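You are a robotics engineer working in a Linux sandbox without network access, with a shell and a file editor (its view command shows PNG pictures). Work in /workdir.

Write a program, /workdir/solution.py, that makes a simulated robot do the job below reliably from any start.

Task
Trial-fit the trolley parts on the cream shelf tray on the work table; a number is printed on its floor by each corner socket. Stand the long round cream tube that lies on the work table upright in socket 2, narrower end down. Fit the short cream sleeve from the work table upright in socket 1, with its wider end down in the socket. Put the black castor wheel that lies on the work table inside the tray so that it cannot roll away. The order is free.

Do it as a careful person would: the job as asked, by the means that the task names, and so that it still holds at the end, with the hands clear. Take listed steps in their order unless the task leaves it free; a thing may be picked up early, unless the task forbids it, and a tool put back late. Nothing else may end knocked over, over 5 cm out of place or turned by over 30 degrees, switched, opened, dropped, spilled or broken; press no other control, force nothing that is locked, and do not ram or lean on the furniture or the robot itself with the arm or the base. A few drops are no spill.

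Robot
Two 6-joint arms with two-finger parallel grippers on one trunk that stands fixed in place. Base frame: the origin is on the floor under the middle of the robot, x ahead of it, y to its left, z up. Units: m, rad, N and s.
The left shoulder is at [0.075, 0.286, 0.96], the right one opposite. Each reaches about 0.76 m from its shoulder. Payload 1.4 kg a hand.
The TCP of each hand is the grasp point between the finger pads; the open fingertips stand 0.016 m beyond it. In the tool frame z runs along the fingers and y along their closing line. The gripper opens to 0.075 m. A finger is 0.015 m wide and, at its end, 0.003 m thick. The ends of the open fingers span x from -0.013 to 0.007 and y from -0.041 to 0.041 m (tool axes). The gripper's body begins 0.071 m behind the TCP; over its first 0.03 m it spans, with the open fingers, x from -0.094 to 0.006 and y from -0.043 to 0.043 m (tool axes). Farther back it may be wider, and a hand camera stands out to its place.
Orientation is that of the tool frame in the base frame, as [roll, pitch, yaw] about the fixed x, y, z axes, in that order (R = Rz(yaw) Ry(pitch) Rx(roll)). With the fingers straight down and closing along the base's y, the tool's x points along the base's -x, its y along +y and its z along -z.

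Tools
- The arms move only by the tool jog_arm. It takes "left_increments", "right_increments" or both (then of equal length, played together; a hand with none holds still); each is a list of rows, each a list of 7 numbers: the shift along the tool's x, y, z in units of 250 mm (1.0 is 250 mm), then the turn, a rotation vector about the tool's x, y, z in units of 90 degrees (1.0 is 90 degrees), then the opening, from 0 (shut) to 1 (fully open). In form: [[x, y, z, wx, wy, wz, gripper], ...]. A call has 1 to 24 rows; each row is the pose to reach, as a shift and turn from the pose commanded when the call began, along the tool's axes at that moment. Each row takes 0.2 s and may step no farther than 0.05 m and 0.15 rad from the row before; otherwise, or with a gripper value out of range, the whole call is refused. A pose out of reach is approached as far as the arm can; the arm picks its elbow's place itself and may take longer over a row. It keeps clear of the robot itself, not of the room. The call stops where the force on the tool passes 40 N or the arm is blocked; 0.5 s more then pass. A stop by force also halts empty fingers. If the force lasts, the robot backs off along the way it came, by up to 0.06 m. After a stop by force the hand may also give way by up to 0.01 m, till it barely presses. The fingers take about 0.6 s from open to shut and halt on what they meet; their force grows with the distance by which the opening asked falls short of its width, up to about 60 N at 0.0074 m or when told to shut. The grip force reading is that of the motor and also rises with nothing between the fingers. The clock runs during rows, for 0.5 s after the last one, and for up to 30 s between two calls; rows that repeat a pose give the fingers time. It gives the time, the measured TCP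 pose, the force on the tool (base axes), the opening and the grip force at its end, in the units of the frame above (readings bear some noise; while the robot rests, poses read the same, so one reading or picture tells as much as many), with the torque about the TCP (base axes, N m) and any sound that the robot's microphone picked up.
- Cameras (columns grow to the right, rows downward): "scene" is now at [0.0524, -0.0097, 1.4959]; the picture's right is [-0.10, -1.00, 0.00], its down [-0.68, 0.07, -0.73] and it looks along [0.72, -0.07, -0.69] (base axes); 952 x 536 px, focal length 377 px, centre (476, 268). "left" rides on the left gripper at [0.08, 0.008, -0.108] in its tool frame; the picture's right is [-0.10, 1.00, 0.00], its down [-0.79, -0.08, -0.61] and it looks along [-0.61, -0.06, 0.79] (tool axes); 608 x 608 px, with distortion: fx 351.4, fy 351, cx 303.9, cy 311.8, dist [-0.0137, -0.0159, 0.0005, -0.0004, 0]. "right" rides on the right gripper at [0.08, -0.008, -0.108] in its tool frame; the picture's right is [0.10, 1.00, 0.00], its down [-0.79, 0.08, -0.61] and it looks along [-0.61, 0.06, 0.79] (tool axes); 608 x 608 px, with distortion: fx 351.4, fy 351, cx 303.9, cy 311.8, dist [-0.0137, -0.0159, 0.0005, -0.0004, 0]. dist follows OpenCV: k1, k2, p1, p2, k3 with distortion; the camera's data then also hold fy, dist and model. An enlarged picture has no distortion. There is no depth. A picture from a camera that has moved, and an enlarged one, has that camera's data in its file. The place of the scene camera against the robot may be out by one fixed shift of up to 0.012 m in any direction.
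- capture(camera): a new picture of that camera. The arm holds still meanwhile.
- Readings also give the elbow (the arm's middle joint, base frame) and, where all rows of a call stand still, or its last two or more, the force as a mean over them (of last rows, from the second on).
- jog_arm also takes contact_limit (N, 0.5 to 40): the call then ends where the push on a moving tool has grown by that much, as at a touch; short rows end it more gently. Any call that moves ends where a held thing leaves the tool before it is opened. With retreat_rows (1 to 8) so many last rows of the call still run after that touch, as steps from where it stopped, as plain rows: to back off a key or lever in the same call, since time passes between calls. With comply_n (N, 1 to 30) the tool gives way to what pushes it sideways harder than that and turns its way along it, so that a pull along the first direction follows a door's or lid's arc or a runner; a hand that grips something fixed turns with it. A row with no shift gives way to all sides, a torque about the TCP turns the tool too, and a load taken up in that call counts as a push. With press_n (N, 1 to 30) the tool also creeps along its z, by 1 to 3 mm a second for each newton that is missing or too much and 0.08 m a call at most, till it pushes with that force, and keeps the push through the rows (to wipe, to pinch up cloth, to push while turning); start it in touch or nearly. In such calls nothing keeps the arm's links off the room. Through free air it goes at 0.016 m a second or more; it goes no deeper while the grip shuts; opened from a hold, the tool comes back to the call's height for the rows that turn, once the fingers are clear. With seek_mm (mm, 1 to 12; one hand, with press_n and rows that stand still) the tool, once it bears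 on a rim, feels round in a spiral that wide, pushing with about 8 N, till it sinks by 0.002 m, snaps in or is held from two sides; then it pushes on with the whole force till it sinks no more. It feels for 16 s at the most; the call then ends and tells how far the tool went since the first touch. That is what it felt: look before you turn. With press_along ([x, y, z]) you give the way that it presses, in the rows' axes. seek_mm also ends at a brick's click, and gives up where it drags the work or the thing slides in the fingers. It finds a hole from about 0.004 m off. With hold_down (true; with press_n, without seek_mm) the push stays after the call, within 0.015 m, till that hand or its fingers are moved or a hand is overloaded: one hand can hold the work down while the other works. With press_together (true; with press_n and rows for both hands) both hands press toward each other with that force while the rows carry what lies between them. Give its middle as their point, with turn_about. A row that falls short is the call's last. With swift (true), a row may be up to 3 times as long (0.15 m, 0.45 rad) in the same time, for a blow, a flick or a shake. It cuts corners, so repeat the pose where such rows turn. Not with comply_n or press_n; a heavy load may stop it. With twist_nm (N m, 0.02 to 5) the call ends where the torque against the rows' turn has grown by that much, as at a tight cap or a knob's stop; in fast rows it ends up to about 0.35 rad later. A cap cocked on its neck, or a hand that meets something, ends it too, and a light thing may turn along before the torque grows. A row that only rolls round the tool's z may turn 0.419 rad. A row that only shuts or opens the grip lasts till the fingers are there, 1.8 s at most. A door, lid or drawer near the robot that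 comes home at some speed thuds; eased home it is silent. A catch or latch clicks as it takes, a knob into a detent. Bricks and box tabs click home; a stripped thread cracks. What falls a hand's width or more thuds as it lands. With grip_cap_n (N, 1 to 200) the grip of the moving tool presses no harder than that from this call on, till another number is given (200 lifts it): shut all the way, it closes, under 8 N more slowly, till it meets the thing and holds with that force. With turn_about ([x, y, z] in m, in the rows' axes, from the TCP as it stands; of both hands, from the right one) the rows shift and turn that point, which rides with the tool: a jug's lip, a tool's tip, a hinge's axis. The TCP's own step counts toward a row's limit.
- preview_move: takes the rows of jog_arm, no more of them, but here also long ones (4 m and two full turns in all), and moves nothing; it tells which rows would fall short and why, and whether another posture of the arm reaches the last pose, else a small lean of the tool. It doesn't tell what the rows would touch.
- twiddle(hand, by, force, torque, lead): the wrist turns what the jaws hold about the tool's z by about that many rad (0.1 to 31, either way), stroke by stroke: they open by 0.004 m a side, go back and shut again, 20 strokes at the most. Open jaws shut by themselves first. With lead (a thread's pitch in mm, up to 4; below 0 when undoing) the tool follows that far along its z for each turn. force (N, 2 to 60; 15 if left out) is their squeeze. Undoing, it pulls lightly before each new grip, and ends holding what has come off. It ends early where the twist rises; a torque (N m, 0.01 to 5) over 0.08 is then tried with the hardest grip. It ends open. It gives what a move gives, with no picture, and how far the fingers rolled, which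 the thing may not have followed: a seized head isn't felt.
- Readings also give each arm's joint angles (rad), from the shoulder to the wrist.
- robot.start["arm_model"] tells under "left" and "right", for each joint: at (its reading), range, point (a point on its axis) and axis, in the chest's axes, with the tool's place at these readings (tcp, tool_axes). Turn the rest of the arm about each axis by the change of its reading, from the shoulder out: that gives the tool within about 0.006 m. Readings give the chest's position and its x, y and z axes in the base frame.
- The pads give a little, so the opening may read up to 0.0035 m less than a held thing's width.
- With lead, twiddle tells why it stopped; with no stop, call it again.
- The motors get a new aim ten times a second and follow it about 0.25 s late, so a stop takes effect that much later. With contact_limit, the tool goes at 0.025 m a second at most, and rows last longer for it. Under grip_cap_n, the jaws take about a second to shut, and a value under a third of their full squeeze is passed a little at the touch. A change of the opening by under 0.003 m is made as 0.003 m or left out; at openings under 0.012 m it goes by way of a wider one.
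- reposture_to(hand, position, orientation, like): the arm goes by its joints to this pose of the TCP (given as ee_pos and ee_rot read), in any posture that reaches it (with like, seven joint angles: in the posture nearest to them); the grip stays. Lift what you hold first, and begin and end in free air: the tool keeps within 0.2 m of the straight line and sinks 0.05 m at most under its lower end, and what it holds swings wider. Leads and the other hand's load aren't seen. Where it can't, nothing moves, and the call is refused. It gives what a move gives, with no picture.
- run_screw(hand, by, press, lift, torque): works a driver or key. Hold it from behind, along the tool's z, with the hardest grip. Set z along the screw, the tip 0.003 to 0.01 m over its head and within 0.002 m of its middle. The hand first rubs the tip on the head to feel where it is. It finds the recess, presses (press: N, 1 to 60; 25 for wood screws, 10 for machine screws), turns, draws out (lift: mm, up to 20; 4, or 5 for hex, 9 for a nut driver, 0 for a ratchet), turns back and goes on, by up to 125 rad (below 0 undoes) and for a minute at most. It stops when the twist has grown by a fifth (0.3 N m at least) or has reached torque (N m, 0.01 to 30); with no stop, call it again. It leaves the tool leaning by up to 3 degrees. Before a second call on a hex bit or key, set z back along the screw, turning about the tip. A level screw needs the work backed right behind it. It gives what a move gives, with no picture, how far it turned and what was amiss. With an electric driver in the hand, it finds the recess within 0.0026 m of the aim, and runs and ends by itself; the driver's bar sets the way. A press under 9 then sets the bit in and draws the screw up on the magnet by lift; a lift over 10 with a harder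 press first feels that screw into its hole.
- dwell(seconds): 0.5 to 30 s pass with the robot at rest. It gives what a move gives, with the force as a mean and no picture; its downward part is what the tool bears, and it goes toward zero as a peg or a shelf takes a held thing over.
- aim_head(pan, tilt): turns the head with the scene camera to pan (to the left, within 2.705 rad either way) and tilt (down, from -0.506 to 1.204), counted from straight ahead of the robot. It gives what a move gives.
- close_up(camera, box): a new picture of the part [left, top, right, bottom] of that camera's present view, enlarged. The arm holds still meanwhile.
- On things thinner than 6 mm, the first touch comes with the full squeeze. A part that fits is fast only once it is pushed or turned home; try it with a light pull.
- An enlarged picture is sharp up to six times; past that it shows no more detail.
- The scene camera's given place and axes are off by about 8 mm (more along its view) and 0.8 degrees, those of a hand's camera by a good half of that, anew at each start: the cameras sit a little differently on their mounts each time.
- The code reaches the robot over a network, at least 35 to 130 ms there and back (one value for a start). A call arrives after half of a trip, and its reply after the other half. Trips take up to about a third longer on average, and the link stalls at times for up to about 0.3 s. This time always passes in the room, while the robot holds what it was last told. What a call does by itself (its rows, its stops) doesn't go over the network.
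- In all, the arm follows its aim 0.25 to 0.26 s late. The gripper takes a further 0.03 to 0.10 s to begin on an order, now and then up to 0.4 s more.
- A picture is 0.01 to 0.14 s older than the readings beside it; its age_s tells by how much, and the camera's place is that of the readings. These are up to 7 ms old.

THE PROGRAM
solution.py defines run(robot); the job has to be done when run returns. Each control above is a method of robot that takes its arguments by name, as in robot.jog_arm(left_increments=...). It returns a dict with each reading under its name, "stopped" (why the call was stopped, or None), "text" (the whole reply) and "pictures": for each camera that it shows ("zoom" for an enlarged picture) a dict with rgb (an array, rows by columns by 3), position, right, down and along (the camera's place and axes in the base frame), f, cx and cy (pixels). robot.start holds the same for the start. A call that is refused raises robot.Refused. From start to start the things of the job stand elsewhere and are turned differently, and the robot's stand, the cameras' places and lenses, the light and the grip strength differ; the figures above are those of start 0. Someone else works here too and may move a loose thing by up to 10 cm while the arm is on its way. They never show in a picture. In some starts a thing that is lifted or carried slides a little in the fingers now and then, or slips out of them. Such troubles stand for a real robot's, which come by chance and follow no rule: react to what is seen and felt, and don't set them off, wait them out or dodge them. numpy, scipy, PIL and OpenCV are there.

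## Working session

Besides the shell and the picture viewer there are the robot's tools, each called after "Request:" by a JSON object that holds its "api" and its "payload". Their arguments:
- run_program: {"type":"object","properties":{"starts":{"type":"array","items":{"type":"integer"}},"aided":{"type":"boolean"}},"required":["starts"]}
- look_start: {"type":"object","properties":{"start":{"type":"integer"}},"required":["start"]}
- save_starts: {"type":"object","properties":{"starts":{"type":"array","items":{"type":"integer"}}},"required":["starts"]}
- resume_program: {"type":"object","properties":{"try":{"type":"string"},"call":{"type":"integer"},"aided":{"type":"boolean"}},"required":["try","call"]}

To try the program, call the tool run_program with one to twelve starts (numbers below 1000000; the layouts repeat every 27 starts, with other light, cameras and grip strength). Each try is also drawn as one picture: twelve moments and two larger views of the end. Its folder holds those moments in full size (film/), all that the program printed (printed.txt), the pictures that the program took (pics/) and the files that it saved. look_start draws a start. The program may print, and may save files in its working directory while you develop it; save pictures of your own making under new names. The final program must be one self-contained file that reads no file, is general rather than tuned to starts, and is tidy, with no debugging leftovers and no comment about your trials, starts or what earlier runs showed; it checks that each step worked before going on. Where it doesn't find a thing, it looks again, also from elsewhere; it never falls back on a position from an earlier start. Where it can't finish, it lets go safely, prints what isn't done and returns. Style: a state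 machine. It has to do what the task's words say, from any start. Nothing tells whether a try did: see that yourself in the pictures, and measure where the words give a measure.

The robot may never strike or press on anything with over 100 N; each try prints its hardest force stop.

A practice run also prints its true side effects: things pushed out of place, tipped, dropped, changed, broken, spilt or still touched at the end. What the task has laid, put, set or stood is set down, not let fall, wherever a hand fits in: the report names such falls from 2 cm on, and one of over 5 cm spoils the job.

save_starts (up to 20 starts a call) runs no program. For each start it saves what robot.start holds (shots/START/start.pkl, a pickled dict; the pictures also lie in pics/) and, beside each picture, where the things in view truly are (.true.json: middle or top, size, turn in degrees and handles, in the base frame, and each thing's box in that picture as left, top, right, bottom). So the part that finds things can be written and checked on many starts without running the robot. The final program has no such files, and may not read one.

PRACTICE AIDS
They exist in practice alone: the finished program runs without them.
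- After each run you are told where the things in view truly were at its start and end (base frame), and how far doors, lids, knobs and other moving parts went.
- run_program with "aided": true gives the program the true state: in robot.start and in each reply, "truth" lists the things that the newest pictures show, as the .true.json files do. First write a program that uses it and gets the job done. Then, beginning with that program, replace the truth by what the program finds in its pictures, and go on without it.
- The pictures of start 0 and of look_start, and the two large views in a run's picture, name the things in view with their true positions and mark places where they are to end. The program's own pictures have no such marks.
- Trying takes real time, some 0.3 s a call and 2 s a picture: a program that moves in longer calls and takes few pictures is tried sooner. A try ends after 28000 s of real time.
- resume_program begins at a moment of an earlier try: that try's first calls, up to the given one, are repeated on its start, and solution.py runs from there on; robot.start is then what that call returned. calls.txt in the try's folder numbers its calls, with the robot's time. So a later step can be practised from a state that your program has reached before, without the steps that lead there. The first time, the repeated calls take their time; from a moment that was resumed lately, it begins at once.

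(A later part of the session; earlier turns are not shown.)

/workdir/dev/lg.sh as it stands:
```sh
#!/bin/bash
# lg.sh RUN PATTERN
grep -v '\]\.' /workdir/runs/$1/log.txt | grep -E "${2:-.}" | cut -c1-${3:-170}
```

Request:
{"api": "run_program", "payload": {"starts": [13,24,18,16,10], "aided": true}}

```text
start 13: the program ran to its end; ended at 679 s after 422 calls; force stops 0; side effects: none; picture: runs/022_start13/film.png
truly, at the start (base frame, m): trolley post middle [0.402, -0.321, 0.777], turned -124.0 degrees; castor middle [0.246, -0.335, 0.768], turned 140.0 degrees; shelf tray top [0.555, 0.034, 0.771], turned 91.0 degrees; short sleeve middle [0.463, 0.339, 0.787], turned -26.0 degrees; shelf tray socket number 1 top [0.807, -0.129, 0.785], turned 91.0 degrees; castor wheel middle [0.223, -0.352, 0.799], turned to 57.9 degrees (shut 0.0, open 360.0); castor swivel middle [0.224, -0.35, 0.784], turned to -8.3 degrees (shut 0.0, open 360.0); castor wheel middle [0.213, -0.359, 0.778], turned to 58.6 degrees (shut 0.0, open 360.0); shelf tray middle [0.555, 0.034, 0.783], turned 91.0 degrees
truly, at the end (base frame, m): trolley post middle [0.779, 0.232, 0.956], turned -145.0 degrees; shelf tray socket number 2 top [0.779, 0.232, 0.785], turned 94.0 degrees; castor middle [0.447, -0.04, 0.792], turned 80.0 degrees; shelf tray top [0.54, 0.051, 0.771], turned 94.0 degrees; short sleeve middle [0.8, -0.098, 0.811], turned -133.0 degrees; shelf tray socket number 1 top [0.8, -0.098, 0.785], turned 94.0 degrees
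truly, parts that move: castor wheel turns from 0 (shut) to 360 (open) degrees: 57.9 at the start, 57.9 to 58.6 on the way, 57.9 at the end; castor swivel turns from 0 (shut) to 360 (open) degrees: -8.3 at the start, -8.3 to -7.9 on the way, -7.9 at the end; castor wheel turns from 0 (shut) to 360 (open) degrees: 58.9 at the start, 57.9 to 58.9 on the way, 57.9 at the end; castor wheel turns from 0 (shut) to 360 (open) degrees: 58.9 at the start, 57.9 to 58.9 on the way, 57.9 at the end; castor wheel turns from 0 (shut) to 360 (open) degrees: 58.9 at the start, 57.9 to 58.9 on the way, 57.9 at the end; castor wheel turns from 0 (shut) to 360 (open) degrees: 58.9 at the start, 57.9 to 58.9 on the way, 57.9 at the end; castor wheel turns from 0 (shut) to 360 (open) degrees: 58.9 at the start, 57.9 to 58.9 on the way, 57.9 at the end; castor wheel turns from 0 (shut) to 360 (open) degrees: 58.9 at the start, 57.9 to 58.9 on the way, 57.9 at the end
All three parts are in place.

start 24: the program ran to its end; ended at 882 s after 976 calls; force stops 0; side effects: none; picture: runs/022_start24/film.png
truly, at the start (base frame, m): trolley post middle [0.652, -0.013, 0.777], turned -79.0 degrees; castor middle [0.552, -0.133, 0.768], turned -175.0 degrees; shelf tray top [0.506, 0.363, 0.771], turned 125.0 degrees; short sleeve middle [0.158, 0.519, 0.787], turned 129.0 degrees; shelf tray socket number 1 top [0.805, 0.37, 0.785], turned 125.0 degrees; castor wheel middle [0.548, -0.162, 0.799], turned to 57.9 degrees (shut 0.0, open 360.0); castor wheel middle [0.545, -0.174, 0.778], turned to 58.6 degrees (shut 0.0, open 360.0); castor swivel middle [0.547, -0.159, 0.784], turned to -8.3 degrees (shut 0.0, open 360.0); shelf tray middle [0.506, 0.363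, 0.783], turned 125.0 degrees
truly, at the end (base frame, m): trolley post middle [0.652, -0.013, 0.777], turned -79.0 degrees; shelf tray socket number 2 top [0.618, 0.637, 0.785], turned 124.0 degrees; castor middle [0.41, 0.283, 0.792], turned 164.0 degrees; shelf tray top [0.503, 0.36, 0.771], turned 124.0 degrees; short sleeve middle [0.139, 0.549, 0.787], turned 154.0 degrees; shelf tray socket number 1 top [0.802, 0.363, 0.785], turned 124.0 degrees
truly, parts that move: castor wheel turns from 0 (shut) to 360 (open) degrees: 57.9 at the start, 57.9 to 58.6 on the way, 57.9 at the end; castor swivel turns from 0 (shut) to 360 (open) degrees: -8.3 at the start, -8.3 to -8 on the way, -8 at the end; castor wheel turns from 0 (shut) to 360 (open) degrees: 57.9 at the start, 57.9 to 59.5 on the way, 59.5 at the end; castor wheel turns from 0 (shut) to 360 (open) degrees: 57.9 at the start, 55.9 to 57.9 on the way, 55.9 at the end; castor wheel turns from 0 (shut) to 360 (open) degrees: 57.9 at the start, 55.9 to 57.9 on the way, 55.9 at the end; castor wheel turns from 0 (shut) to 360 (open) degrees: 57.9 at the start, 55.9 to 57.9 on the way, 55.9 at the end; castor wheel turns from 0 (shut) to 360 (open) degrees: 57.9 at the start, 55.9 to 57.9 on the way, 55.9 at the end; castor wheel turns from 0 (shut) to 360 (open) degrees: 57.9 at the start, 55.9 to 57.9 on the way, 55.9 at the end
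pick: the short sleeve isn't where it was seen
pick: the short sleeve isn't where it was seen
pick: the short sleeve isn't where it was seen
pick: the short sleeve isn't where it was seen
pick: the short sleeve isn't where it was seen
pick: the short sleeve isn't where it was seen
pick: the short sleeve isn't where it was seen
pick: the short sleeve isn't where it was seen
pick: the short sleeve isn't where it was seen
pick: the short sleeve isn't where it was seen
pick: the short sleeve isn't where it was seen
pick: the short sleeve isn't where it was seen
pick: the short sleeve isn't where it was seen
pick: the short sleeve isn't where it was seen
pick: the short sleeve isn't where it was seen
pick: the short sleeve isn't where it was seen
pick: the short sleeve isn't where it was seen
Not done: short sleeve, long tube.

start 18: the program ran to its end; ended at 582 s after 367 calls; force stops 0; side effects: none; picture: runs/022_start18/film.png
truly, at the start (base frame, m): trolley post middle [0.452, -0.371, 0.777], turned -124.0 degrees; castor middle [0.296, -0.385, 0.768], turned 140.0 degrees; shelf tray top [0.532, 0.027, 0.771], turned 82.0 degrees; short sleeve middle [0.46, 0.314, 0.787], turned -174.0 degrees; shelf tray socket number 1 top [0.758, -0.17, 0.785], turned 82.0 degrees; castor wheel middle [0.273, -0.402, 0.799], turned to 57.9 degrees (shut 0.0, open 360.0); castor swivel middle [0.274, -0.4, 0.784], turned to -8.3 degrees (shut 0.0, open 360.0); castor wheel middle [0.263, -0.409, 0.778], turned to 58.6 degrees (shut 0.0, open 360.0); shelf tray middle [0.532, 0.027, 0.783], turned 82.0 degrees
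truly, at the end (base frame, m): trolley post middle [0.778, 0.151, 0.955], turned -3.0 degrees; shelf tray socket number 2 top [0.778, 0.151, 0.785], turned 81.0 degrees; castor middle [0.402, 0.038, 0.792], turned 159.0 degrees; shelf tray top [0.505, 0.027, 0.771], turned 81.0 degrees; short sleeve middle [0.727, -0.175, 0.811], turned 96.0 degrees; shelf tray socket number 1 top [0.727, -0.175, 0.785], turned 81.0 degrees
truly, parts that move: castor wheel turns from 0 (shut) to 360 (open) degrees: 57.9 at the start, 57.9 to 58.6 on the way, 57.9 at the end; castor swivel turns from 0 (shut) to 360 (open) degrees: -8.3 at the start, -8.3 to -8.3 on the way, -8.3 at the end; castor wheel turns from 0 (shut) to 360 (open) degrees: 58.7 at the start, 58 to 58.7 on the way, 58 at the end; castor wheel turns from 0 (shut) to 360 (open) degrees: 58.7 at the start, 57.9 to 58.7 on the way, 57.9 at the end; castor wheel turns from 0 (shut) to 360 (open) degrees: 58.7 at the start, 57.9 to 58.7 on the way, 57.9 at the end; castor wheel turns from 0 (shut) to 360 (open) degrees: 58.7 at the start, 57.9 to 58.7 on the way, 57.9 at the end; castor wheel turns from 0 (shut) to 360 (open) degrees: 58.7 at the start, 57.9 to 58.7 on the way, 57.9 at the end; castor wheel turns from 0 (shut) to 360 (open) degrees: 58.7 at the start, 57.9 to 58.7 on the way, 57.9 at the end
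pick: the long tube isn't where it was seen
pick: the long tube left the fingers
All three parts are in place.

start 16: the program ran to its end; ended at 497 s after 316 calls; force stops 0; side effects: none; picture: runs/022_start16/film.png
truly, at the start (base frame, m): trolley post middle [0.452, -0.171, 0.777], turned -124.0 degrees; shelf tray socket number 2 top [0.811, 0.313, 0.785], turned 81.0 degrees; castor middle [0.296, -0.185, 0.768], turned 140.0 degrees; shelf tray top [0.539, 0.187, 0.771], turned 81.0 degrees; short sleeve middle [0.518, 0.468, 0.787], turned -87.0 degrees; shelf tray socket number 1 top [0.762, -0.014, 0.785], turned 81.0 degrees; castor wheel middle [0.273, -0.202, 0.799], turned to 57.9 degrees (shut 0.0, open 360.0); castor wheel middle [0.263, -0.209, 0.778], turned to 58.6 degrees (shut 0.0, open 360.0); castor swivel middle [0.274, -0.2, 0.784], turned to -8.3 degrees (shut 0.0, open 360.0); shelf tray middle [0.539, 0.187, 0.783], turned 81.0 degrees
truly, at the end (base frame, m): trolley post middle [0.804, 0.323, 0.955], turned -40.0 degrees; shelf tray socket number 2 top [0.804, 0.323, 0.785], turned 82.0 degrees; castor middle [0.429, 0.171, 0.792], turned 158.0 degrees; shelf tray top [0.534, 0.193, 0.771], turned 82.0 degrees; short sleeve middle [0.76, -0.004, 0.812], turned 176.0 degrees; shelf tray socket number 1 top [0.76, -0.004, 0.785], turned 82.0 degrees
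truly, parts that move: castor wheel turns from 0 (shut) to 360 (open) degrees: 57.9 at the start, 57.9 to 58.7 on the way, 57.9 at the end; castor swivel turns from 0 (shut) to 360 (open) degrees: -8.3 at the start, -8.3 to -8.1 on the way, -8.1 at the end; castor wheel turns from 0 (shut) to 360 (open) degrees: 58.6 at the start, 57.9 to 58.6 on the way, 57.9 at the end; castor wheel turns from 0 (shut) to 360 (open) degrees: 58.7 at the start, 57.9 to 58.7 on the way, 57.9 at the end; castor wheel turns from 0 (shut) to 360 (open) degrees: 58.7 at the start, 57.9 to 58.7 on the way, 57.9 at the end; castor wheel turns from 0 (shut) to 360 (open) degrees: 58.7 at the start, 57.9 to 58.7 on the way, 57.9 at the end; castor wheel turns from 0 (shut) to 360 (open) degrees: 58.7 at the start, 57.9 to 58.7 on the way, 57.9 at the end; castor wheel turns from 0 (shut) to 360 (open) degrees: 66.2 at the start, 57.9 to 66.2 on the way, 57.9 at the end
All three parts are in place.

start 10: the program ran to its end; ended at 1019 s after 619 calls; force stops 0; side effects: none; picture: runs/022_start10/film.png
truly, at the start (base frame, m): trolley post middle [0.452, -0.471, 0.777], turned -124.0 degrees; shelf tray socket number 2 top [0.435, 0.237, 0.785], turned 175.0 degrees; castor middle [0.296, -0.485, 0.768], turned 140.0 degrees; shelf tray top [0.579, -0.026, 0.771], turned 175.0 degrees; short sleeve middle [0.393, 0.332, 0.787], turned 88.0 degrees; castor wheel middle [0.273, -0.502, 0.799], turned to 57.9 degrees (shut 0.0, open 360.0); shelf tray middle [0.579, -0.026, 0.783], turned 175.0 degrees; castor swivel middle [0.274, -0.5, 0.784], turned to -8.3 degrees (shut 0.0, open 360.0); castor wheel middle [0.262, -0.509, 0.778], turned to 58.6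 degrees (shut 0.0, open 360.0)
truly, at the end (base frame, m): trolley post middle [0.461, 0.225, 0.955], turned 43.0 degrees; shelf tray socket number 2 top [0.461, 0.225, 0.785], turned 173.0 degrees; shelf tray top [0.595, -0.043, 0.771], turned 173.0 degrees; short sleeve middle [0.788, 0.186, 0.812], turned 115.0 degrees; shelf tray socket number 1 top [0.788, 0.186, 0.785], turned 173.0 degrees
truly, parts that move: castor wheel turns from 0 (shut) to 360 (open) degrees: 57.9 at the start, 57.9 to 58.6 on the way, 58.6 at the end; castor swivel turns from 0 (shut) to 360 (open) degrees: -8.3 at the start, -8.3 to -8.2 on the way, -8.2 at the end; castor wheel turns from 0 (shut) to 360 (open) degrees: 58.2 at the start, 57.9 to 58.2 on the way, 57.9 at the end; castor wheel turns from 0 (shut) to 360 (open) degrees: 57.8 at the start, 57.8 to 57.9 on the way, 57.9 at the end; castor wheel turns from 0 (shut) to 360 (open) degrees: 57.8 at the start, 57.8 to 57.9 on the way, 57.9 at the end; castor wheel turns from 0 (shut) to 360 (open) degrees: 57.8 at the start, 57.8 to 57.9 on the way, 57.9 at the end; castor wheel turns from 0 (shut) to 360 (open) degrees: 57.8 at the start, 57.8 to 57.9 on the way, 57.9 at the end; castor wheel turns from 0 (shut) to 360 (open) degrees: 57.8 at the start, 57.8 to 57.9 on the way, 57.9 at the end
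pick: the short sleeve isn't where it was seen
All three parts are in place.
```

```bash
cd /workdir/dev; ./lg.sh 022_start24 'move|tray|slide|left|pinched|TROUBLE|SHORT|sight|sleeve' 170 | sed -n 8,50p
```

```text
[51] tray [498.7, 367.3, 805.0] -54.9 0.84 {3: 0, 4: 1, 1: 2, 2: 3} from home [-0.0, -0.1, 0.0] 0.0 true [0.506, 0.363, 0.771]
[51]    short sleeve [150.8, 522.0, 787.4] q 0.7 lean 0.3 head 78.7 err [-7.2, 3.0, 0.4] 0  [-647.3, 146.0, -44.6]
[51] move short sleeve SLIDE_TRAY left [0.05 0.01 0.61 0.   1.  ] [458.7, 457.3, 805.0] [0.0, 0.0, -22.3] False
[51] slide left [-40.0, 90.0, 0.0] [0.0, 0.0, -22.3] at [557.3, 196.8, 798.0]
[58]   pinched 0.017 [-0.7, -0.3, -0.6]
[62]   left [-0.6, -5.3, 0.4] [-1.4, 0.3, -0.5] [-0.8, -1.0, 2.4]
[109] tray [449.7, 473.8, 805.0] -76.1 0.83 {3: 0, 4: 1, 1: 2, 2: 3} from home [-49.0, 106.4, 0.0] -21.2 true [0.456, 0.465, 0.771]
[109]    short sleeve [150.8, 522.0, 787.4] q 0.7 lean 0.3 head 78.7 err [11.8, -27.0, 0.4] 0  [-581.2, 148.4, -44.6]
[109] move short sleeve PICK left [0.05 0.01 0.94 0.2  1.  ] [732.0, 373.5, 785.0] [0.2, -0.3, -78.7] True
[112]   sight Round (0.39, [-37.6, 35.5, -8.5], [-1.8, 4.2, 2.5])
[112] TROUBLE the short sleeve isn't where it was seen
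[114] SHORT , approached as far as the arm can: row 8 (row 8: joint 6 at its end (1 is at the shoulder); short by 0.01 m and 0.0 rad)
[158] tray [449.7, 473.8, 805.0] -76.1 0.82 {3: 0, 4: 1, 1: 2, 2: 3} from home [-49.0, 106.4, 0.0] -21.2 true [0.456, 0.465, 0.771]
[158]    short sleeve [150.8, 522.0, 787.4] q 0.7 lean 0.3 head 78.7 err [11.8, -27.0, 0.4] 0  [-581.2, 148.4, -44.6]
[158] move short sleeve PICK left [0.05 0.01 0.94 0.2  1.  ] [732.0, 373.5, 785.0] [0.2, -0.3, -78.7] True
[161]   sight Round (0.4, [-38.8, 35.7, -8.6], [-2.0, 3.0, 2.6])
[161] TROUBLE the short sleeve isn't where it was seen
[207] tray [449.8, 473.8, 805.0] -76.1 0.84 {3: 0, 4: 1, 1: 2, 2: 3} from home [-49.0, 106.4, 0.0] -21.2 true [0.456, 0.465, 0.771]
[207]    short sleeve [150.8, 522.0, 787.4] q 0.7 lean 0.3 head 78.7 err [11.8, -27.0, 0.4] 0  [-581.2, 148.4, -44.6]
[207] move short sleeve PICK left [0.05 0.01 0.94 0.2  1.  ] [732.0, 373.4, 785.0] [0.2, -0.3, -78.7] True
[210]   sight Round (0.38, [-38.4, 37.3, -8.9], [-2.2, 3.2, 2.9])
[210] TROUBLE the short sleeve isn't where it was seen
[256] tray [449.7, 473.8, 805.0] -76.1 0.83 {3: 0, 4: 1, 1: 2, 2: 3} from home [-49.0, 106.4, 0.0] -21.2 true [0.456, 0.465, 0.771]
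[256]    short sleeve [150.8, 522.0, 787.4] q 0.7 lean 0.3 head 78.7 err [11.8, -27.0, 0.4] 0  [-581.2, 148.4, -44.6]
[256] move short sleeve PICK left [0.05 0.01 0.94 0.2  1.  ] [731.9, 373.5, 785.0] [0.2, -0.3, -78.7] True
[259]   sight Round (0.49, [-13.9, 40.9, -5.6], [0.2, 8.2, -0.2])
[259] TROUBLE the short sleeve isn't where it was seen
[305] tray [449.7, 473.9, 805.0] -76.1 0.83 {3: 0, 4: 1, 1: 2, 2: 3} from home [-49.0, 106.5, 0.0] -21.2 true [0.456, 0.465, 0.771]
[305]    short sleeve [150.8, 522.0, 787.4] q 0.7 lean 0.3 head 78.7 err [11.8, -27.0, 0.4] 0  [-581.2, 148.3, -44.6]
[305] move short sleeve PICK left [0.05 0.01 0.94 0.2  1.  ] [732.0, 373.5, 785.0] [0.2, -0.3, -78.7] True
[308]   sight Round (0.36, [-31.4, -2.1, -24.1], [-1.1, 7.2, 1.5])
[308] TROUBLE the short sleeve isn't where it was seen
[354] tray [449.7, 473.8, 805.0] -76.1 0.82 {3: 0, 4: 1, 1: 2, 2: 3} from home [-49.0, 106.4, 0.0] -21.2 true [0.456, 0.465, 0.771]
[354]    short sleeve [150.8, 522.0, 787.4] q 0.7 lean 0.3 head 78.7 err [11.8, -27.0, 0.4] 0  [-581.2, 148.4, -44.6]
[354] move short sleeve PICK left [0.05 0.01 0.94 0.2  1.  ] [731.9, 373.5, 785.0] [0.2, -0.3, -78.7] True
[357]   sight Round (0.36, [-39.9, 37.5, -8.8], [-3.0, -0.1, 4.0])
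[357] TROUBLE the short sleeve isn't where it was seen
[359] SHORT , approached as far as the arm can: row 8 (row 8: joint 6 at its end (1 is at the shoulder); short by 0.008 m and 0.0 rad)
[403] tray [449.7, 473.8, 805.0] -76.1 0.83 {3: 0, 4: 1, 1: 2, 2: 3} from home [-49.0, 106.4, 0.0] -21.2 true [0.456, 0.465, 0.771]
[403]    short sleeve [150.8, 522.0, 787.4] q 0.7 lean 0.3 head 78.7 err [11.8, -27.0, 0.4] 0  [-581.2, 148.4, -44.6]
[403] move short sleeve PICK left [0.05 0.01 0.94 0.2  1.  ] [731.9, 373.5, 785.0] [0.2, -0.3, -78.7] True
[406]   sight Round (0.32, [-41.9, 32.4, -2.6], [0.3, -0.1, -0.5])
[406] TROUBLE the short sleeve isn't where it was seen
```

```bash
cd /workdir/dev; ./lg.sh 022_start10 'move|slide|  left|TROUBLE|SHORT|entered|upright|pushed|depth|NOT' 150 | head -60
```

```text
[20] move castor wheel PICK right [0.   0.   0.26 0.   1.  ] [530.0, -175.0, 792.0] [8.0, -25.6, -34.0] False
[64] move short sleeve SLIDE_TRAY right [0.05 0.01 0.61 0.   1.  ] [545.1, -26.1, 805.0] [0.0, 0.0, 0.0] False
[64] slide right [-50.0, 0.0, 0.0] [0.0, 0.0, 0.0] at [422.5, -10.5, 798.0]
[77]   left [-1.2, -0.9, 0.4] [-0.1, 0.9, 0.0] [4.4, 2.8, -1.1]
[92] move short sleeve SLIDE_TRAY right [0.05 0.01 0.61 0.   1.  ] [533.6, -32.5, 805.0] [0.0, 0.0, 0.0] False
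[92] slide right [-30.0, 0.0, 0.0] [0.0, 0.0, 0.0] at [385.4, -60.3, 798.0]
[104]   left [0.1, -2.8, -0.4] [-0.2, 0.8, 0.4] [4.7, 2.2, 1.4]
[119] move short sleeve SLIDE_TRAY right [0.05 0.01 0.61 0.   1.  ] [510.7, -40.0, 805.0] [0.0, 0.0, 0.0] False
[119] slide right [-40.0, 0.0, 0.0] [0.0, 0.0, 0.0] at [371.3, -59.1, 798.0]
[130]   left [-3.1, -1.2, 0.1] [-0.3, 1.0, 0.7] [4.8, 2.4, -0.6]
[150] move short sleeve SLIDE_TRAY right [0.05 0.01 0.61 0.   1.  ] [491.7, -52.4, 805.0] [0.0, 0.0, 0.0] False
[150] slide right [-40.0, 0.0, 0.0] [0.0, 0.0, 0.0] at [351.5, -60.1, 798.0]
[161]   left [-3.7, -1.0, -0.4] [-0.3, 1.2, 0.6] [4.4, 0.9, -1.1]
[176] move short sleeve SLIDE_TRAY right [0.05 0.01 0.61 0.   1.  ] [480.4, -61.1, 805.0] [0.0, 0.0, 0.0] False
[176] slide right [-30.0, 0.0, 0.0] [0.0, 0.0, 0.0] at [330.0, -62.1, 798.0]
[187]   left [-1.9, 0.1, -0.2] [-0.2, 0.9, 0.6] [4.9, 1.2, 0.5]
[203] move short sleeve SLIDE_TRAY right [0.05 0.01 0.61 0.   1.  ] [466.7, -77.2, 805.0] [0.0, 0.0, 0.0] False
[203] slide right [-30.0, 0.0, 0.0] [0.0, 0.0, 0.0] at [316.6, -67.4, 798.0]
[212]   left [-1.1, -1.7, -0.5] [-0.2, 1.0, 0.9] [3.5, 1.7, 0.0]
[229] move short sleeve SLIDE_TRAY right [0.05 0.01 0.61 0.   1.  ] [450.4, -86.5, 805.0] [0.0, 0.0, 0.0] False
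[229] slide right [-30.0, 0.0, 0.0] [0.0, 0.0, 0.0] at [300.9, -69.1, 798.0]
[237]   left [-1.8, -1.7, -0.6] [-0.1, 1.1, 0.7] [4.7, 1.7, 3.1]
[254] move short sleeve SLIDE_TRAY right [0.05 0.01 0.61 0.   1.  ] [446.2, -96.1, 805.0] [0.0, 0.0, 0.0] False
[254] slide right [-20.0, 0.0, 0.0] [0.0, 0.0, 0.0] at [287.4, -72.7, 798.0]
[263]   left [-2.9, -1.1, -0.3] [-0.1, 0.9, 0.5] [4.2, 2.9, 3.1]
[280] move short sleeve SLIDE_TRAY right [0.05 0.01 0.61 0.   1.  ] [461.5, -106.5, 805.0] [0.0, -0.0, 7.4] False
[280] slide right [0.0, 0.0, 0.0] [0.0, -0.0, 7.4] at [262.0, -122.2, 798.0]
[287]   left [-1.2, -2.5, -0.1] [0.2, 0.6, 3.7] [2.4, 2.7, 0.5]
[304] move short sleeve SLIDE_TRAY right [0.05 0.01 0.61 0.   1.  ] [445.2, -96.8, 805.0] [0.0, 0.0, 0.0] False
[304] slide right [-30.0, 30.0, 0.0] [0.0, 0.0, 0.0] at [335.5, -12.8, 798.0]
[313]   left [-1.5, -0.9, -1.0] [0.3, 0.6, 0.7] [1.1, -1.6, 1.7]
[328] move short sleeve SLIDE_TRAY right [0.05 0.01 0.61 0.   1.  ] [453.3, -107.8, 805.0] [0.0, -0.0, 7.4] False
[328] slide right [0.0, 0.0, 0.0] [0.0, -0.0, 7.4] at [275.7, -76.6, 798.0]
[335]   left [-1.5, -2.8, 0.6] [-0.1, 0.6, 3.8] [-0.2, 3.3, 2.2]
[350] move short sleeve SLIDE_TRAY left [0.05 0.01 0.61 0.   1.  ] [451.7, -66.9, 805.0] [0.0, 0.0, 0.0] False
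[350] slide left [-10.0, 60.0, 0.0] [0.0, 0.0, 0.0] at [476.3, 149.7, 798.0]
[359]   left [-0.2, 1.9, 0.7] [1.1, 0.3, -0.1] [5.0, -2.8, 1.4]
[376] move short sleeve PICK left [0.05 0.01 0.94 0.2  1.  ] [707.9, 93.8, 785.0] [0.0, -0.1, -37.0] True
[381] TROUBLE the short sleeve isn't where it was seen
[400] move short sleeve PICK left [0.05 0.01 0.94 0.2  1.  ] [707.9, 93.8, 785.0] [0.0, -0.2, -21.7] True
[445]   entered rtz [-1.4, 1.6, -15.3] (14.5, 3, [0.691, 0.095, 0.785]) [-2.7, 0.9, 0.2]
[446]   upright rtz [5.7, -0.3, -16.3] (15.5, 1, [0.696, 0.092, 0.785]) [5.6, -1.3, 2.8]
[448]   depth (0.73, [-0.1, -0.2, 15.9]) by readings [-4.1, 5.0, 16.2] true (15.5, 1, [0.696, 0.092, 0.785])
[449]   pushed 14 [-0.3, 0.1, -4.5] [0.1, -0.3, 0.1] [-5.5, 2.8, -0.2]
[451]   depth (0.78, [-0.3, 0.3, 19.9]) by readings [-4.0, 4.7, 20.6] true (19.5, 0, [0.696, 0.093, 0.785])
[468] move long tube PICK right [0.15 0.   1.83 0.2  0.  ] [320.0, -385.0, 777.5] [-0.3, -0.1, -55.5] False
[515] move long tube PICK right [0.06 0.   1.22 0.   1.  ] [414.6, 233.1, 785.0] [-69.8, -69.0, 69.8] True
[550]   entered rtz [-0.1, -0.5, -15.1] (15.0, 3, [0.396, 0.232, 0.785]) [0.6, 1.2, 2.8]
[551]   upright rtz [3.3, -1.7, -15.6] (15.0, 0, [0.399, 0.233, 0.785]) [2.6, 6.8, 0.6]
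[553]   depth (0.77, [0.5, -0.2, 15.5]) by readings [-3.2, 0.1, 15.7] true (15.0, 0, [0.399, 0.233, 0.785])
[554]   pushed 14 [-0.9, 0.6, -3.3] [0.1, -0.3, 0.5] [-0.4, -1.4, 1.8]
[556]   depth (0.69, [0.1, -0.0, 18.4]) by readings [-2.6, -0.9, 19.0] true (18.0, 0, [0.398, 0.233, 0.785])
[557]   pushed 17 [0.1, -0.4, -1.8] [-0.0, -0.1, -0.0] [-1.9, -4.4, 3.4]
[559]   depth (0.47, [0.2, 0.0, 21.0]) by readings [-2.4, -0.5, 20.7] true (20.0, 0, [0.398, 0.233, 0.785])
[577] slide right [137.9, 36.4, 0.0] [0.0, 0.0, 20.4] at [257.8, -77.8, 798.0]
[586]   left [-2.2, 2.8, 0.2] [0.4, 1.6, 1.9] [-6.5, -1.4, 0.5]
```

```bash
cd /workdir/dev; ./lg.sh 022_start10 '\] tray|pinched' 110 | head -12;  ./lg.sh 022_start24 'NOT' 110 | head -3; for s in 13 18 16; do ./lg.sh 022_start$s 'slide|\] tray|TROUBLE|SHORT|entered|pushed|depth|NOT' 140 | awk '/\] tray/{if(p)print; p=0; next} /slide/{p=1} {print}'; done
```

```text
[20] tray [595.1, -26.1, 805.0] -5.2 0.85 {3: 0, 4: 1, 1: 2, 2: 3} from home [0.0, 0.0, 0.0] 0.0 true [0.579, 
[64] tray [595.1, -26.1, 805.0] -5.2 0.86 {3: 0, 4: 1, 1: 2, 2: 3} from home [-0.0, 0.0, 0.0] -0.0 true [0.579
[74]   pinched 0.0168 [5.2, 1.4, 0.3]
[92] tray [563.6, -32.5, 805.0] -7.2 0.86 {3: 0, 4: 1, 1: 2, 2: 3} from home [-31.5, -6.4, 0.0] -2.1 true [0.5
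[101]   pinched 0.0168 [2.4, 2.1, 0.1]
[119] tray [550.7, -40.0, 805.0] -10.0 0.86 {3: 0, 4: 1, 1: 2, 2: 3} from home [-44.5, -13.9, 0.0] -4.8 true [
[128]   pinched 0.0168 [3.5, 2.3, 1.2]
[150] tray [531.7, -52.4, 805.0] -13.6 0.86 {3: 0, 4: 1, 1: 2, 2: 3} from home [-63.4, -26.3, 0.0] -8.5 true [
[158]   pinched 0.017 [1.3, -0.4, -0.4]
[176] tray [510.4, -61.1, 805.0] -15.8 0.87 {3: 0, 4: 1, 1: 2, 2: 3} from home [-84.8, -35.1, 0.0] -10.6 true 
[185]   pinched 0.0173 [2.2, -1.8, -1.9]
[203] tray [496.7, -77.2, 805.0] -19.2 0.86 {3: 0, 4: 1, 1: 2, 2: 3} from home [-98.4, -51.2, 0.0] -14.1 true 
[81] slide right [-100.0, -30.0, 0.0] [0.0, 0.0, 0.0] at [470.2, -139.3, 798.0]
[106] tray [469.5, 8.1, 805.0] -88.4 0.79 {3: 0, 4: 1, 1: 2, 2: 3} from home [-99.3, -31.7, 0.0] 0.9 true [0.456, 0.007, 0.771]
[188]   entered rtz [6.3, 0.6, 0.0] (-0.5, 1, [0.712, -0.151, 0.785]) [1.1, 0.1, 3.4]
[189]   entered rtz [10.9, -0.1, -0.9] (-0.5, 0, [0.712, -0.151, 0.785]) [-7.0, -1.7, 3.9]
[200]   entered rtz [-0.9, 0.3, -16.0] (15.5, 0, [0.712, -0.151, 0.785]) [-3.3, -0.7, 2.0]
[203]   depth (0.82, [0.8, 0.3, 15.7]) by readings [0.7, -0.0, 16.3] true (15.5, 0, [0.712, -0.151, 0.785])
[204]   pushed 14 [0.8, -0.3, -4.8] [-0.1, 0.0, -0.2] [-6.0, -2.2, 2.0]
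[206]   depth (0.79, [0.1, 0.1, 20.6]) by readings [-0.2, -0.4, 21.0] true (20.5, 0, [0.713, -0.151, 0.785])
[294]   entered rtz [-0.5, -0.3, -14.9] (15.0, 3, [0.703, 0.179, 0.785]) [0.8, 0.4, 1.0]
[297]   depth (0.57, [-0.0, 0.4, 15.3]) by readings [-2.0, -0.4, 15.3] true (15.0, 1, [0.705, 0.178, 0.785])
[298]   pushed 14 [-0.1, 1.1, -4.6] [-0.5, 0.1, 0.4] [-4.3, 0.1, 3.0]
[300]   depth (0.33, [-0.0, 0.2, 20.0]) by readings [-1.2, -1.0, 19.9] true (19.0, 0, [0.704, 0.178, 0.785])
[317] slide right [97.3, 32.1, 0.0] [-0.0, 0.0, -1.0] at [376.6, -168.4, 798.0]
[361] tray [557.8, 49.9, 805.0] -86.9 0.7 {3: 0, 4: 1, 1: 2, 2: 3} from home [-11.0, 10.0, 0.0] 2.4 true [0.545, 0.049, 0.771]
[361] slide right [-100.0, -30.0, 0.0] [0.0, 0.0, 0.0] at [467.3, -128.5, 798.0]
[392] tray [462.6, 20.2, 805.0] -87.9 0.66 {3: 0, 4: 1, 1: 2, 2: 3} from home [-106.2, -19.7, 0.0] 1.4 true [0.45, 0.019, 0.771]
[392] slide right [106.2, 19.7, 0.0] [-0.0, 0.0, -1.4] at [369.0, -156.7, 798.0]
[422] tray [552.8, 52.4, 805.0] -86.2 0.73 {3: 0, 4: 1, 1: 2, 2: 3} from home [-16.0, 12.5, 0.0] 3.1 true [0.54, 0.051, 0.771]
[56] slide right [-40.0, 0.0, 0.0] [0.0, 0.0, 0.0] at [396.2, -132.0, 798.0]
[81] tray [488.6, 26.4, 805.0] 80.7 0.84 {1: 0, 2: 1, 3: 2, 4: 3} from home [-30.2, 0.2, 0.0] -1.5 true [0.502, 0.027, 0.771]
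[150]   entered rtz [-0.7, -0.0, -11.2] (10.5, 5, [0.723, -0.175, 0.785]) [0.3, -0.4, 2.3]
[153]   depth (0.83, [-0.5, -0.9, 15.4]) by readings [-2.0, -3.7, 15.8] true (15.5, 4, [0.726, -0.174, 0.785])
[154]   pushed 14 [-2.5, -0.1, -4.5] [0.1, -0.1, 0.1] [-9.3, -1.4, 2.2]
[156]   depth (0.8, [0.4, 0.8, 20.7]) by readings [-0.7, -2.4, 21.2] true (20.5, 0, [0.726, -0.174, 0.785])
[228] TROUBLE the long tube isn't where it was seen
[297] TROUBLE the long tube left the fingers
[343]   entered rtz [0.5, 0.2, -7.8] (7.0, 1, [0.777, 0.152, 0.785]) [1.3, -0.4, 1.3]
[346]   depth (0.73, [-0.2, -0.5, 15.0]) by readings [-1.9, -0.6, 15.9] true (15.0, 1, [0.778, 0.151, 0.785])
[347]   pushed 14 [0.2, -1.1, -4.6] [-0.3, -0.1, -0.2] [-5.1, 0.4, 0.9]
[349]   depth (0.45, [0.1, -0.0, 20.8]) by readings [-2.2, 0.4, 20.5] true (20.0, 0, [0.778, 0.151, 0.785])
[54] slide left [-80.0, -60.0, 0.0] [0.0, 0.0, 0.0] at [477.0, 21.3, 798.0]
[82] tray [472.8, 133.3, 805.0] 83.1 0.83 {1: 0, 2: 1, 3: 2, 4: 3} from home [-77.5, -52.8, 0.0] 1.0 true [0.461, 0.135, 0.771]
[159]   entered rtz [-0.9, 0.2, -15.3] (14.5, 2, [0.687, -0.062, 0.785]) [0.9, 1.0, 1.2]
[162]   depth (0.8, [0.1, 0.3, 15.7]) by readings [-3.8, -5.1, 15.5] true (15.5, 1, [0.693, -0.059, 0.785])
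[163]   pushed 14 [-1.0, -0.3, -4.5] [-0.4, -0.3, -0.0] [-6.4, -2.5, 0.2]
[165]   depth (0.79, [-0.2, -0.3, 19.7]) by readings [-3.2, -4.1, 19.7] true (19.5, 0, [0.692, -0.059, 0.785])
[256]   entered rtz [-1.1, -0.4, -16.4] (15.0, 2, [0.732, 0.268, 0.785]) [-1.8, -0.5, 1.8]
[259]   depth (0.36, [0.1, -0.1, 15.9]) by readings [-0.5, 0.2, 15.9] true (15.0, 1, [0.734, 0.267, 0.785])
[260]   pushed 14 [0.9, -0.3, -4.5] [0.3, -0.2, -0.0] [-0.3, -0.4, 3.3]
[262]   depth (0.3, [-0.1, 0.1, 20.3]) by readings [-0.9, -0.2, 20.4] true (20.0, 0, [0.733, 0.268, 0.785])
[279] slide left [73.7, 53.3, 0.0] [-0.0, 0.0, -1.6] at [358.1, -28.4, 798.0]
[316] tray [545.4, 192.6, 805.0] 82.9 0.71 {1: 0, 2: 1, 3: 2, 4: 3} from home [-5.0, 6.5, 0.0] 0.8 true [0.534, 0.193, 0.771]
```

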